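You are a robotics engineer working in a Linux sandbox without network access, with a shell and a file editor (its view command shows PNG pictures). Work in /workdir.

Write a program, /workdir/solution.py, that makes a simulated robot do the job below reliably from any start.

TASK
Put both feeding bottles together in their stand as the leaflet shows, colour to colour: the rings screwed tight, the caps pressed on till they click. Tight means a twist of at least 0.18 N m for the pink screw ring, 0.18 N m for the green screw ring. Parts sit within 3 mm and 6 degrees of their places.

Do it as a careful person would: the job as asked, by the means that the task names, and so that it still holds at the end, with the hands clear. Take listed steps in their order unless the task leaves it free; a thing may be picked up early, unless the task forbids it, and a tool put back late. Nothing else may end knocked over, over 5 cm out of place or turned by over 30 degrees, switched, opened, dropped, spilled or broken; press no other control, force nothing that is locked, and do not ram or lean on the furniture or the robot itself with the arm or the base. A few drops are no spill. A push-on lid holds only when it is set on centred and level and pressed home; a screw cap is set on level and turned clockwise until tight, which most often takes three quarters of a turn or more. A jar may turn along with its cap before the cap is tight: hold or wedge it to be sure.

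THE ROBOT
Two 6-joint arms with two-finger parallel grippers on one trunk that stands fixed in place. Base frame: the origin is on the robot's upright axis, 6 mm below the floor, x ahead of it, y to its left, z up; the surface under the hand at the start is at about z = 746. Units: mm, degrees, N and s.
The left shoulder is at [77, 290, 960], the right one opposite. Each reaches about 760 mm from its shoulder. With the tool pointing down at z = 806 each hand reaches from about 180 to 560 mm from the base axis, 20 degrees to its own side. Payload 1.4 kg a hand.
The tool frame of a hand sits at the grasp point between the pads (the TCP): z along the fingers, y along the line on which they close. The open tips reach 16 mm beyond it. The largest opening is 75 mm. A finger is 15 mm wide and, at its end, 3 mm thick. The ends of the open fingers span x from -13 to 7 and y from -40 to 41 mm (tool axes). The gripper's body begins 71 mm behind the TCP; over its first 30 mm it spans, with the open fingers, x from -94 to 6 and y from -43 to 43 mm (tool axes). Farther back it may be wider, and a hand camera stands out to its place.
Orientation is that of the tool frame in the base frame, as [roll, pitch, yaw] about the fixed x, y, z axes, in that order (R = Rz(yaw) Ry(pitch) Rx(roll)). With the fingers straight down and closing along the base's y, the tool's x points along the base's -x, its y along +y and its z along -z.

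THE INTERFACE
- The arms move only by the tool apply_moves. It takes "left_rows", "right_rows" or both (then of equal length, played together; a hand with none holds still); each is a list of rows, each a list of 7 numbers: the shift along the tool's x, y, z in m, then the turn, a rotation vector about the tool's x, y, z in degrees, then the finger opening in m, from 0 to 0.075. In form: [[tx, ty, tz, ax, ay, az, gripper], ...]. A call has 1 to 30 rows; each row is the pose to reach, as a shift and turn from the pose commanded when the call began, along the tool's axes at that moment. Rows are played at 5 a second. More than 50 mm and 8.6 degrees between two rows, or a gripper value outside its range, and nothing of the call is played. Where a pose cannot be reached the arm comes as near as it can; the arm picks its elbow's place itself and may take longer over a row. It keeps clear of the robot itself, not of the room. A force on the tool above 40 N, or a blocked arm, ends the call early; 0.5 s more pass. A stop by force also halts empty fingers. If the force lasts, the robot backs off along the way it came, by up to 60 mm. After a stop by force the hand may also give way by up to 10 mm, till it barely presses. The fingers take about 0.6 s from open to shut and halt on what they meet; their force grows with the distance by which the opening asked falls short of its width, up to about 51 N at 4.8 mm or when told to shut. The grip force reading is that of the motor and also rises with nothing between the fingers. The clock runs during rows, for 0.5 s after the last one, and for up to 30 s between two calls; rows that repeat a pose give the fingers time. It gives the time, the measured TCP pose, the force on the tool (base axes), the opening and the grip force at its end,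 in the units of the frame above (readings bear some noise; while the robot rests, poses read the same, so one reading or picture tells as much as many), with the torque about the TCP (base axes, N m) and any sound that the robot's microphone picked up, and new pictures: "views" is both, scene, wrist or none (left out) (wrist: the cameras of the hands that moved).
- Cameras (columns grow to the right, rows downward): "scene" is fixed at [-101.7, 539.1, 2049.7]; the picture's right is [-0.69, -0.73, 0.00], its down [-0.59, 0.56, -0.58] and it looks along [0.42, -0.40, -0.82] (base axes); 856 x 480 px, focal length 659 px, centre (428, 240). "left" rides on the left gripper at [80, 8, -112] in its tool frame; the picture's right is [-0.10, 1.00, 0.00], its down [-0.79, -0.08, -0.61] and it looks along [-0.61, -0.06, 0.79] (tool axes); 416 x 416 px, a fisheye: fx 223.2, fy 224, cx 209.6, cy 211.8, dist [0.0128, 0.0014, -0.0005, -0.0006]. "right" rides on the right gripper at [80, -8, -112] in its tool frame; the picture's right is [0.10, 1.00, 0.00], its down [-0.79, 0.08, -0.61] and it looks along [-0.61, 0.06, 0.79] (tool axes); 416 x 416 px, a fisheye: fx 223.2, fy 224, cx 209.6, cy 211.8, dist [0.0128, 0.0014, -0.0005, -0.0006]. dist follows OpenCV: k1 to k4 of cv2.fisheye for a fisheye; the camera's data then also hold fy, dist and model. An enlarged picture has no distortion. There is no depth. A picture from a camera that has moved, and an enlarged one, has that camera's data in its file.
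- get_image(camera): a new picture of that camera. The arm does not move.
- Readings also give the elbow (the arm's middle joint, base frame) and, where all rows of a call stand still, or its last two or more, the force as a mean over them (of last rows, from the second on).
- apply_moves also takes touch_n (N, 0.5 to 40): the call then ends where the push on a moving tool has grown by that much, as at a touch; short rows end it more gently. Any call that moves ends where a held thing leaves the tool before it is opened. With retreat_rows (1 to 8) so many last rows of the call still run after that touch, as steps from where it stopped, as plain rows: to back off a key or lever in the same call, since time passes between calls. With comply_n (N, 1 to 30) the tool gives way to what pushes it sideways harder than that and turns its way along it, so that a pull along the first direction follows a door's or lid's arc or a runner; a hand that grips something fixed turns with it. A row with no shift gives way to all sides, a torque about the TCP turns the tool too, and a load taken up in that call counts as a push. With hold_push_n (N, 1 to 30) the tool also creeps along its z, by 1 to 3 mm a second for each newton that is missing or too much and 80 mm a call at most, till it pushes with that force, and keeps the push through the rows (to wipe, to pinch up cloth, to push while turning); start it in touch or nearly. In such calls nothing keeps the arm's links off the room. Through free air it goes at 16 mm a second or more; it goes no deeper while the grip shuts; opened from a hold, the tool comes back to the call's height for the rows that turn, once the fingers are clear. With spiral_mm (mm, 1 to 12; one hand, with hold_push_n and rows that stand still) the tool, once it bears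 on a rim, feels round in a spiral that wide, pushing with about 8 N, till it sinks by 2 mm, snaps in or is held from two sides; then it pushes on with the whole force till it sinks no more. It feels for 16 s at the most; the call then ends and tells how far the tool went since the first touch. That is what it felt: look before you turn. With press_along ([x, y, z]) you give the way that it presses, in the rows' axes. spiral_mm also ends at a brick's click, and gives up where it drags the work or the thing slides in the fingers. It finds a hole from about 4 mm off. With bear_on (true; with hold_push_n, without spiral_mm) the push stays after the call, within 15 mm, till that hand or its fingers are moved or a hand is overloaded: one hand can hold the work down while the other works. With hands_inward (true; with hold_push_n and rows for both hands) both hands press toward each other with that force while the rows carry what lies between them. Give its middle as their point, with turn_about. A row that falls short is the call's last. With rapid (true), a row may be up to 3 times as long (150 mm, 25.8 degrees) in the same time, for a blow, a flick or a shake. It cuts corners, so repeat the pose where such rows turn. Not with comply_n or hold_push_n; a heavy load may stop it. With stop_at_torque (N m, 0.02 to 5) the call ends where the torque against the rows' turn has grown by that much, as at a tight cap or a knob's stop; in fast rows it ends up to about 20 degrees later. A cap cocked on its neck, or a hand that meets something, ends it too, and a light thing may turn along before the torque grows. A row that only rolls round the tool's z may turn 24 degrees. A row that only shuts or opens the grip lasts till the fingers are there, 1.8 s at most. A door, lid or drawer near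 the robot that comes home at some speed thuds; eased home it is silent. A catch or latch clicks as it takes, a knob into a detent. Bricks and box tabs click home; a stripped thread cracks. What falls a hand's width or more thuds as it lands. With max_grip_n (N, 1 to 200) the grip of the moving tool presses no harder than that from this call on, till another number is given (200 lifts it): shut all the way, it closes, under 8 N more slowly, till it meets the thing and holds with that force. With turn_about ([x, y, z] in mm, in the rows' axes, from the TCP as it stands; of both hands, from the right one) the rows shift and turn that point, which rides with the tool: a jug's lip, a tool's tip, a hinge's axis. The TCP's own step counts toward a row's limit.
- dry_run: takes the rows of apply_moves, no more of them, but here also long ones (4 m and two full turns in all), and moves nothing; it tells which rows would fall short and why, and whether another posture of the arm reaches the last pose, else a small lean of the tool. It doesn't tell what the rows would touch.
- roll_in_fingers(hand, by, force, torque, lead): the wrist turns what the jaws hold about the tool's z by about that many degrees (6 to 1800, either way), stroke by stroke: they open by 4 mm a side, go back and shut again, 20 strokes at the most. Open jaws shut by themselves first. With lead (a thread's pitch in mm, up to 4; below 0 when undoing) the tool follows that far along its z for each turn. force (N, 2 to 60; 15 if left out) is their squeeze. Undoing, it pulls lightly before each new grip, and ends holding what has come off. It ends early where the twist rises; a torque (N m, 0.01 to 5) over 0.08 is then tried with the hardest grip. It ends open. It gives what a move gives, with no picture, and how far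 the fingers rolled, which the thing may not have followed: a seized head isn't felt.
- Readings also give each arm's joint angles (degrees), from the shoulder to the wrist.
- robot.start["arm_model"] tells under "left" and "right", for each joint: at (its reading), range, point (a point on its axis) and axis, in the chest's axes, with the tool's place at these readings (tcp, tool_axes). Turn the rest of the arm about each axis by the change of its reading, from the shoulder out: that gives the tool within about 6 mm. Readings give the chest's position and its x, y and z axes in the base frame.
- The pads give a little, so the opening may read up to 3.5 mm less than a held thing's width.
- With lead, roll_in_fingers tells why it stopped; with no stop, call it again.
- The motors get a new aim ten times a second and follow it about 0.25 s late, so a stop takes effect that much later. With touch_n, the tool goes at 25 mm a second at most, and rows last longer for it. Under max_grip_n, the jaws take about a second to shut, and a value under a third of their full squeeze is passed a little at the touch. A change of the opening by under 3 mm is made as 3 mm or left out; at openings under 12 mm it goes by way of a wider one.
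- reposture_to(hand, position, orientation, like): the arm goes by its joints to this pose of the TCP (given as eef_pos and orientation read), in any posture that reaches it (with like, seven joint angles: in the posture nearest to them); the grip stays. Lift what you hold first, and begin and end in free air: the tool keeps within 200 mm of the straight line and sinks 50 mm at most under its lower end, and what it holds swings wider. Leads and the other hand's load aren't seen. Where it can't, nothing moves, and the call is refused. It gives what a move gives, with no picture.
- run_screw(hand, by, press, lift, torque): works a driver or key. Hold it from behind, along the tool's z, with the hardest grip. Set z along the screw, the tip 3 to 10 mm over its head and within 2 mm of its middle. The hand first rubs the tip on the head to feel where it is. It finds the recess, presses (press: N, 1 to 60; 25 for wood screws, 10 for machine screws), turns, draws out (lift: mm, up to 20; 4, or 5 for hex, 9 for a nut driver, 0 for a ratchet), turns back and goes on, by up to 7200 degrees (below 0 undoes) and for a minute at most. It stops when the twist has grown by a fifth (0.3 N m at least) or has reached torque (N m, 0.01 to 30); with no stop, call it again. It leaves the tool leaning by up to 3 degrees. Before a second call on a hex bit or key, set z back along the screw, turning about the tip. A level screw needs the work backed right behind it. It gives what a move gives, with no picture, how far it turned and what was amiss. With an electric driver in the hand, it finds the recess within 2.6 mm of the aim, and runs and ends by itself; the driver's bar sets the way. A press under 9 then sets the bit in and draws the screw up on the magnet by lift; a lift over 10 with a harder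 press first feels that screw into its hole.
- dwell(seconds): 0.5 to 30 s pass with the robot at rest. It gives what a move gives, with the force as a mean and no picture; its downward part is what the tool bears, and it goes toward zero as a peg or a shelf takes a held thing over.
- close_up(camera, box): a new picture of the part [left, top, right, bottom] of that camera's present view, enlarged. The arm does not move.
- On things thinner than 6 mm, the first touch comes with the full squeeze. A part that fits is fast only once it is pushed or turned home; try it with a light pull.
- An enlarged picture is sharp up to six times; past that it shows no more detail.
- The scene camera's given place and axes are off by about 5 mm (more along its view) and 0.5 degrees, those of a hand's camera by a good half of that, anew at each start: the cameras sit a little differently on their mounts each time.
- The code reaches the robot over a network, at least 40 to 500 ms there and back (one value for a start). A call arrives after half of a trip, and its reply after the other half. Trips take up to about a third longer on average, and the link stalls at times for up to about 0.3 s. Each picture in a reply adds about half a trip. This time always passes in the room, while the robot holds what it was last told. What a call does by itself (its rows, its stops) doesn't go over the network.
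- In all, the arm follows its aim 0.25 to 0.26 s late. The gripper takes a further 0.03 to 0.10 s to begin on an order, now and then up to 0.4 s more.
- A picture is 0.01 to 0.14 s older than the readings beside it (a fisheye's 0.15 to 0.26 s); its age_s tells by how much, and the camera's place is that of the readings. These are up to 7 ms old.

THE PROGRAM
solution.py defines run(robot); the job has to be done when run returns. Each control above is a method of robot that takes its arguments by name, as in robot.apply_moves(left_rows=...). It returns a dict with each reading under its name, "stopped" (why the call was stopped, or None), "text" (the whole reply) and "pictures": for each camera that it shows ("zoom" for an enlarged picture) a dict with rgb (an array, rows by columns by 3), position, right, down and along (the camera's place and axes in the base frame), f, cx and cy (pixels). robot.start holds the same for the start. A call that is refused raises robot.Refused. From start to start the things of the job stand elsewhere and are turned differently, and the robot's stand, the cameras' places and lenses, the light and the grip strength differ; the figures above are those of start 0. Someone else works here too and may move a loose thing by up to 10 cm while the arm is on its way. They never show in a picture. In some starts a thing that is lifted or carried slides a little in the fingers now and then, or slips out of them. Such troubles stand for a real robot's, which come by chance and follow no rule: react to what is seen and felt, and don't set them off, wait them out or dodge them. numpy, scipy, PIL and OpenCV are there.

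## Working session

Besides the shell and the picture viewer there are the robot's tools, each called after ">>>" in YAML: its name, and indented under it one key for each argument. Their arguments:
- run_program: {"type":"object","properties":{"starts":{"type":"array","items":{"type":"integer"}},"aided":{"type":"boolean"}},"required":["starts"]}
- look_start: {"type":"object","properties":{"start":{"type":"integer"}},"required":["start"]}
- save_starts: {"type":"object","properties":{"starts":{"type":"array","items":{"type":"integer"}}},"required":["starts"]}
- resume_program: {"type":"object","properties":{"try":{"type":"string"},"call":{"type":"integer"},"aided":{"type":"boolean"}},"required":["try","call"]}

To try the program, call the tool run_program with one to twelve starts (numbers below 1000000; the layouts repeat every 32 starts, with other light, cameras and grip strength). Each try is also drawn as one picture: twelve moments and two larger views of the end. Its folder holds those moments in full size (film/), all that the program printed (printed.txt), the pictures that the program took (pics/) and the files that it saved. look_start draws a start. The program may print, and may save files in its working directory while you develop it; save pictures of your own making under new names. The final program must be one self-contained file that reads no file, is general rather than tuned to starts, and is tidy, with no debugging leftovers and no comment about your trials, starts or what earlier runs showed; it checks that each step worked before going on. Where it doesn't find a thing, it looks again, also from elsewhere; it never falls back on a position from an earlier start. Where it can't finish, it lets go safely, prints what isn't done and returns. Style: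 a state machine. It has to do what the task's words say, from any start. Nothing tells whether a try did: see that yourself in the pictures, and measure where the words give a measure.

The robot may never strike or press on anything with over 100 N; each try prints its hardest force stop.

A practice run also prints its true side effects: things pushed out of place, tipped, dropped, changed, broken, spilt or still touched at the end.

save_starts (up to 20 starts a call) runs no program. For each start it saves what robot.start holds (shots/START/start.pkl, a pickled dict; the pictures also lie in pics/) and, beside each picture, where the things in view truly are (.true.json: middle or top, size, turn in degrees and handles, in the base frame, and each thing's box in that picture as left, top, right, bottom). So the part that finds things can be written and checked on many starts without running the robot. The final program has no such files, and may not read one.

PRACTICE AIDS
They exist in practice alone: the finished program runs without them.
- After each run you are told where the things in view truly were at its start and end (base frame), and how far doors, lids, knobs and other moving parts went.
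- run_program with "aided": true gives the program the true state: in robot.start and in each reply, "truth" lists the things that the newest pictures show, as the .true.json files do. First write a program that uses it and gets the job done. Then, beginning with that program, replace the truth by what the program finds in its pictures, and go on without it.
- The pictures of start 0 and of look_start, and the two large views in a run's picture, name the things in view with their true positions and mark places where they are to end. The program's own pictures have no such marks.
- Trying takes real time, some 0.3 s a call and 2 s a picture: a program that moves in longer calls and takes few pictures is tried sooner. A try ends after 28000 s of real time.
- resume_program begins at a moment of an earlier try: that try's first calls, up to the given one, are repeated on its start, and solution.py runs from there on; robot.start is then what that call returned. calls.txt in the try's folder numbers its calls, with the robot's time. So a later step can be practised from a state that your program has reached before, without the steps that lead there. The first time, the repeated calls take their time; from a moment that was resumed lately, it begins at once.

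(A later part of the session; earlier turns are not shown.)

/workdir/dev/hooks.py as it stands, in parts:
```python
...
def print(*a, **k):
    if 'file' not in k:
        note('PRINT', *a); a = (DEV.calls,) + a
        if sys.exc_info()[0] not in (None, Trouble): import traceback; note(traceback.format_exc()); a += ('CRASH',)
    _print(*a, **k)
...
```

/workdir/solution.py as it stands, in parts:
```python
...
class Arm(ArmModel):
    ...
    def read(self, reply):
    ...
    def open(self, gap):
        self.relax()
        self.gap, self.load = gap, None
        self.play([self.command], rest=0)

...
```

View /workdir/view/ends.png

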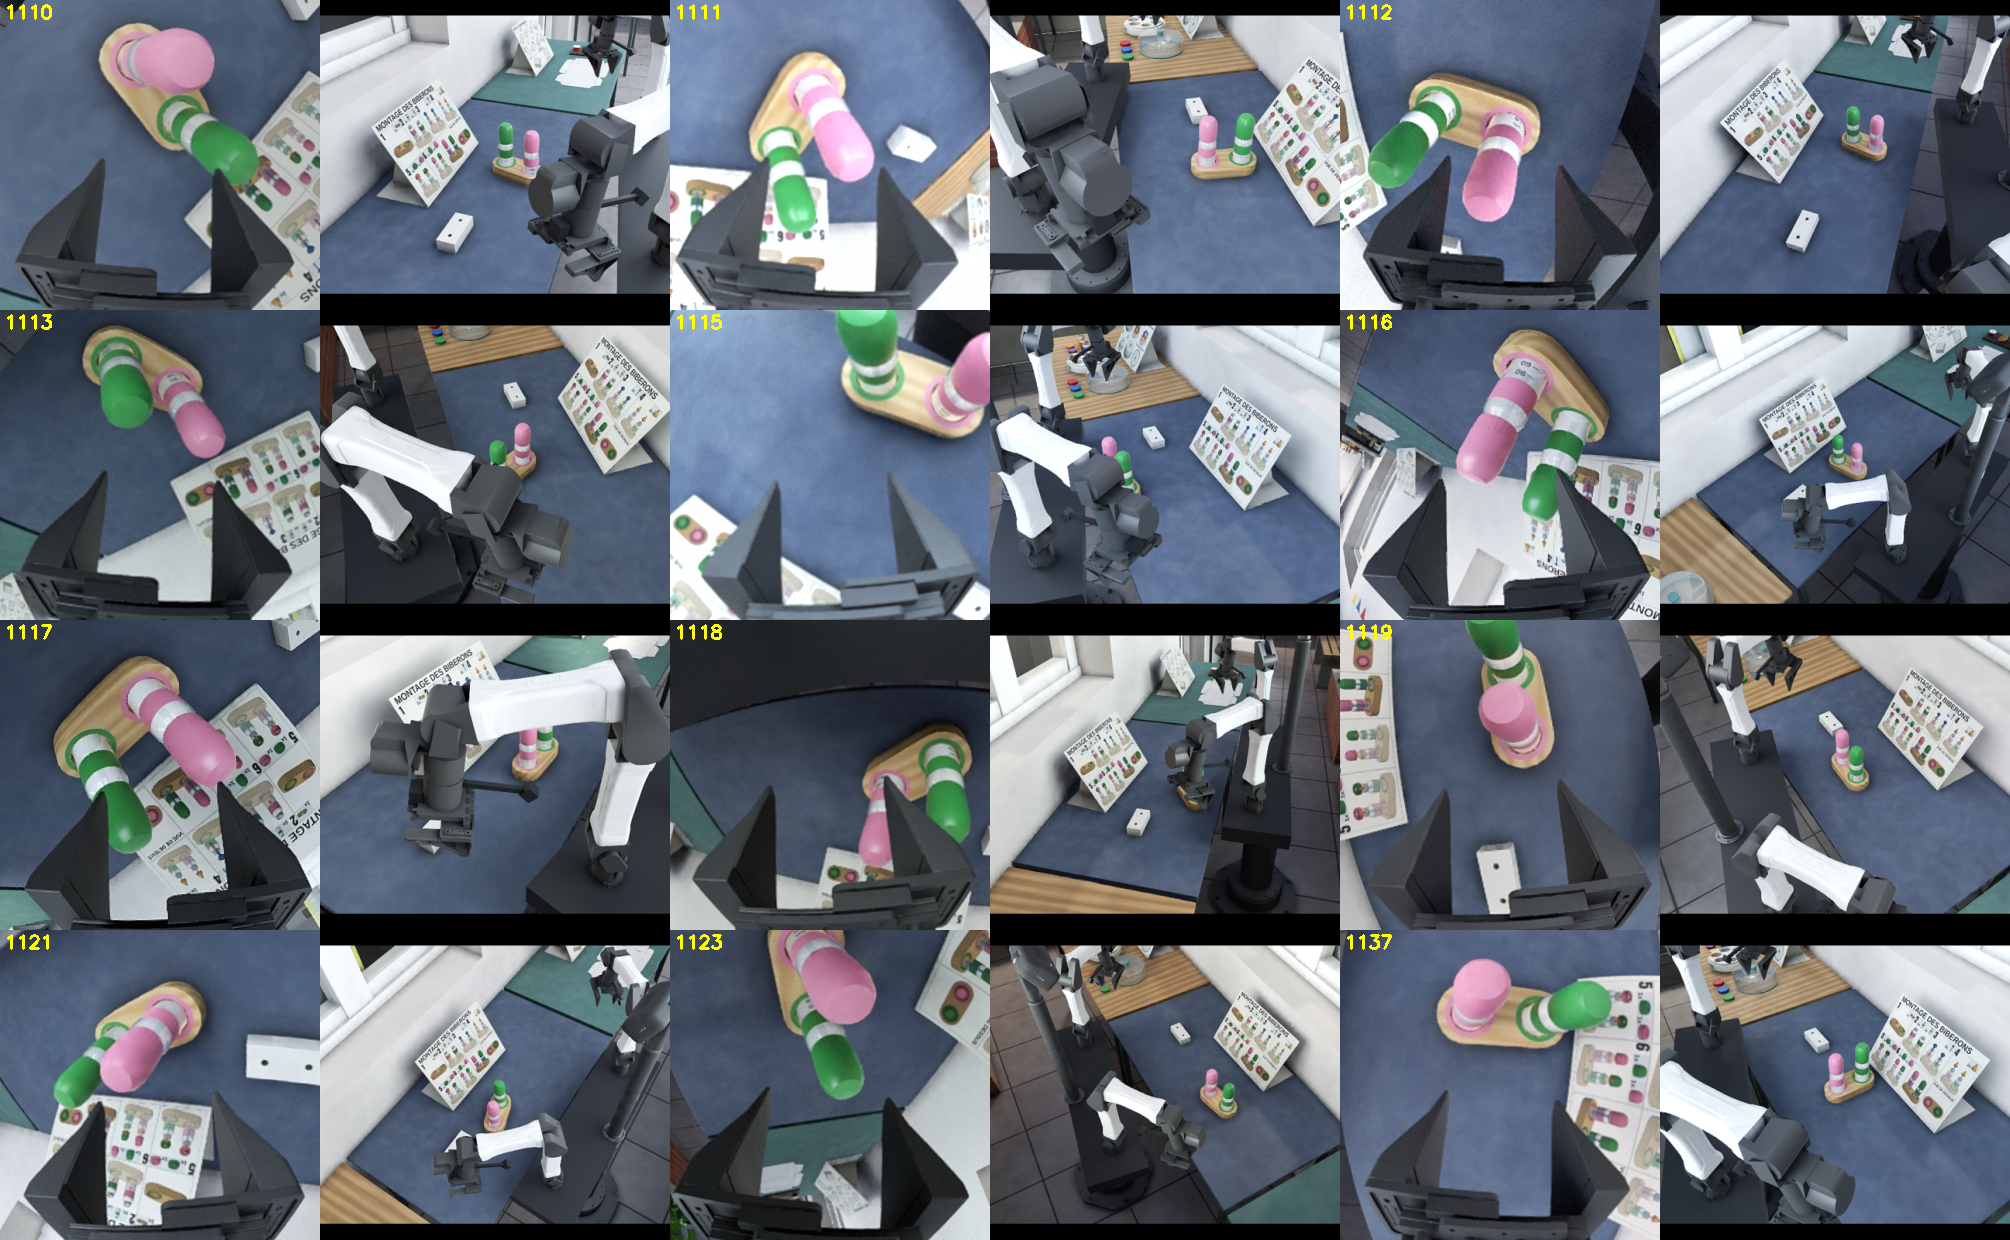

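```bash
cd /workdir && python3 - <<'E'
import ast,re,collections,tokenize
src=open('solution.py').read(); t=ast.parse(src)
words=collections.Counter(re.findall(r'[A-Za-z_]\w*',src))
names=[n.name for n in ast.walk(t) if isinstance(n,(ast.FunctionDef,ast.ClassDef))]+[(a.asname or a.name) for n in ast.walk(t) if isinstance(n,(ast.Import,ast.ImportFrom)) for a in n.names]+[n.id for n in ast.walk(t) if isinstance(n,ast.Name) and n.id.isupper()]
print('used once:',sorted({n for n in names if words[n]<2 and not words[n.upper()]>1}))
print('file calls:',[n.lineno for n in ast.walk(t) if isinstance(n,ast.Call) and (getattr(n.func,'id','')=='open' or getattr(n.func,'attr','') in('imread','imwrite','save','loadtxt'))])
for k in tokenize.generate_tokens(open('solution.py').readline):
    if k.type==tokenize.COMMENT and '-----' not in k.string: print(k.start[0],k.string[:130])
E
cmp solution.py dev/final_075.py && echo unchanged
```

```text
used once: ['__str__']
file calls: []
331 # The rests are the tilts of a part's axis at which it can stand or lie on the table.
369 # Each colour is a stretch in the plane (log R/G, log B/G), measured from the colour of the table.
392 # where it gleams, amber is as pale as wood
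490 # What an edge counts for that shows, but not by the part's colour.
654 # Balls (x, y, z, radius) that fill a finger from its inner face, the rest of the hand, and links of the arm.
660 # so many of the balls of a hand, which come first, are those of its fingers
731 # In this posture the readings give the tool's true position, whatever the joints' errors are.
743 # whether its camera is so bright that pale colours burn out
817 # How far each joint trails its command (degrees): by dry friction, and by friction and droop per N m of weight.
999 # None where it has the colour of its bottle
1000 # height of its underside over that of its support once it is in place
1001 # heights on its axis where the pads may take it, the best first
1002 # of the fingers, before and after they hold it
1003 # grip force
1004 # height over its seat at which it is clear of its support
1005 # height over its seat at which it would strike its support unless it is lined up well
1006 # height over its seat to which it is lowered
1007 # whether it then bears on its support, or has still to sink into place
1008 # how far aside, how high and how tilted it may be seen and still count as seated
1009 # height on its axis of what has to enter its support
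1010 # its widths where it gives way to the fingers
1017 # In the order of the leaflet.
1030 # The draining block is only ever put aside and back.
1049 # how far it stands over its seat
1050 # how far it has been screwed
1051 # screwed tight or clicked on
1170 # Fingertips have to go near the table, so their room over it counts so many times.
1179 # where the block stood, once it is to be put aside
1339 # brightness of the table in a picture
1441 # a lost part may hide them
1674 # how the shut hand goes on from its grip, where it only rolls or shoves the thing
1683 # the tilt from which a thing that stood on its head falls on its side
1684 # how far ahead a thing may be shoved
1685 # from how far the block can be in the way of a hand
1693 # tool poses at which a thing could not be taken
2063 # A picture or posture so odd that the reckoning fails counts as trouble, too.
2092 # Tool poses from a shoulder: bearing to its own side, distance, height, tilt outward, lean and roll.
2097 # N m, with a margin over what is asked
2098 # N; it also keeps the bottle from turning in its hole
2099 # degrees after which a ring should be down
2100 # Where a part is tried while it strikes its support (mm): toward the camera, which judges distance least well,
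2101 # and aside.
2379 # half hidden in its support, it can look more tilted than it is
unchanged
```

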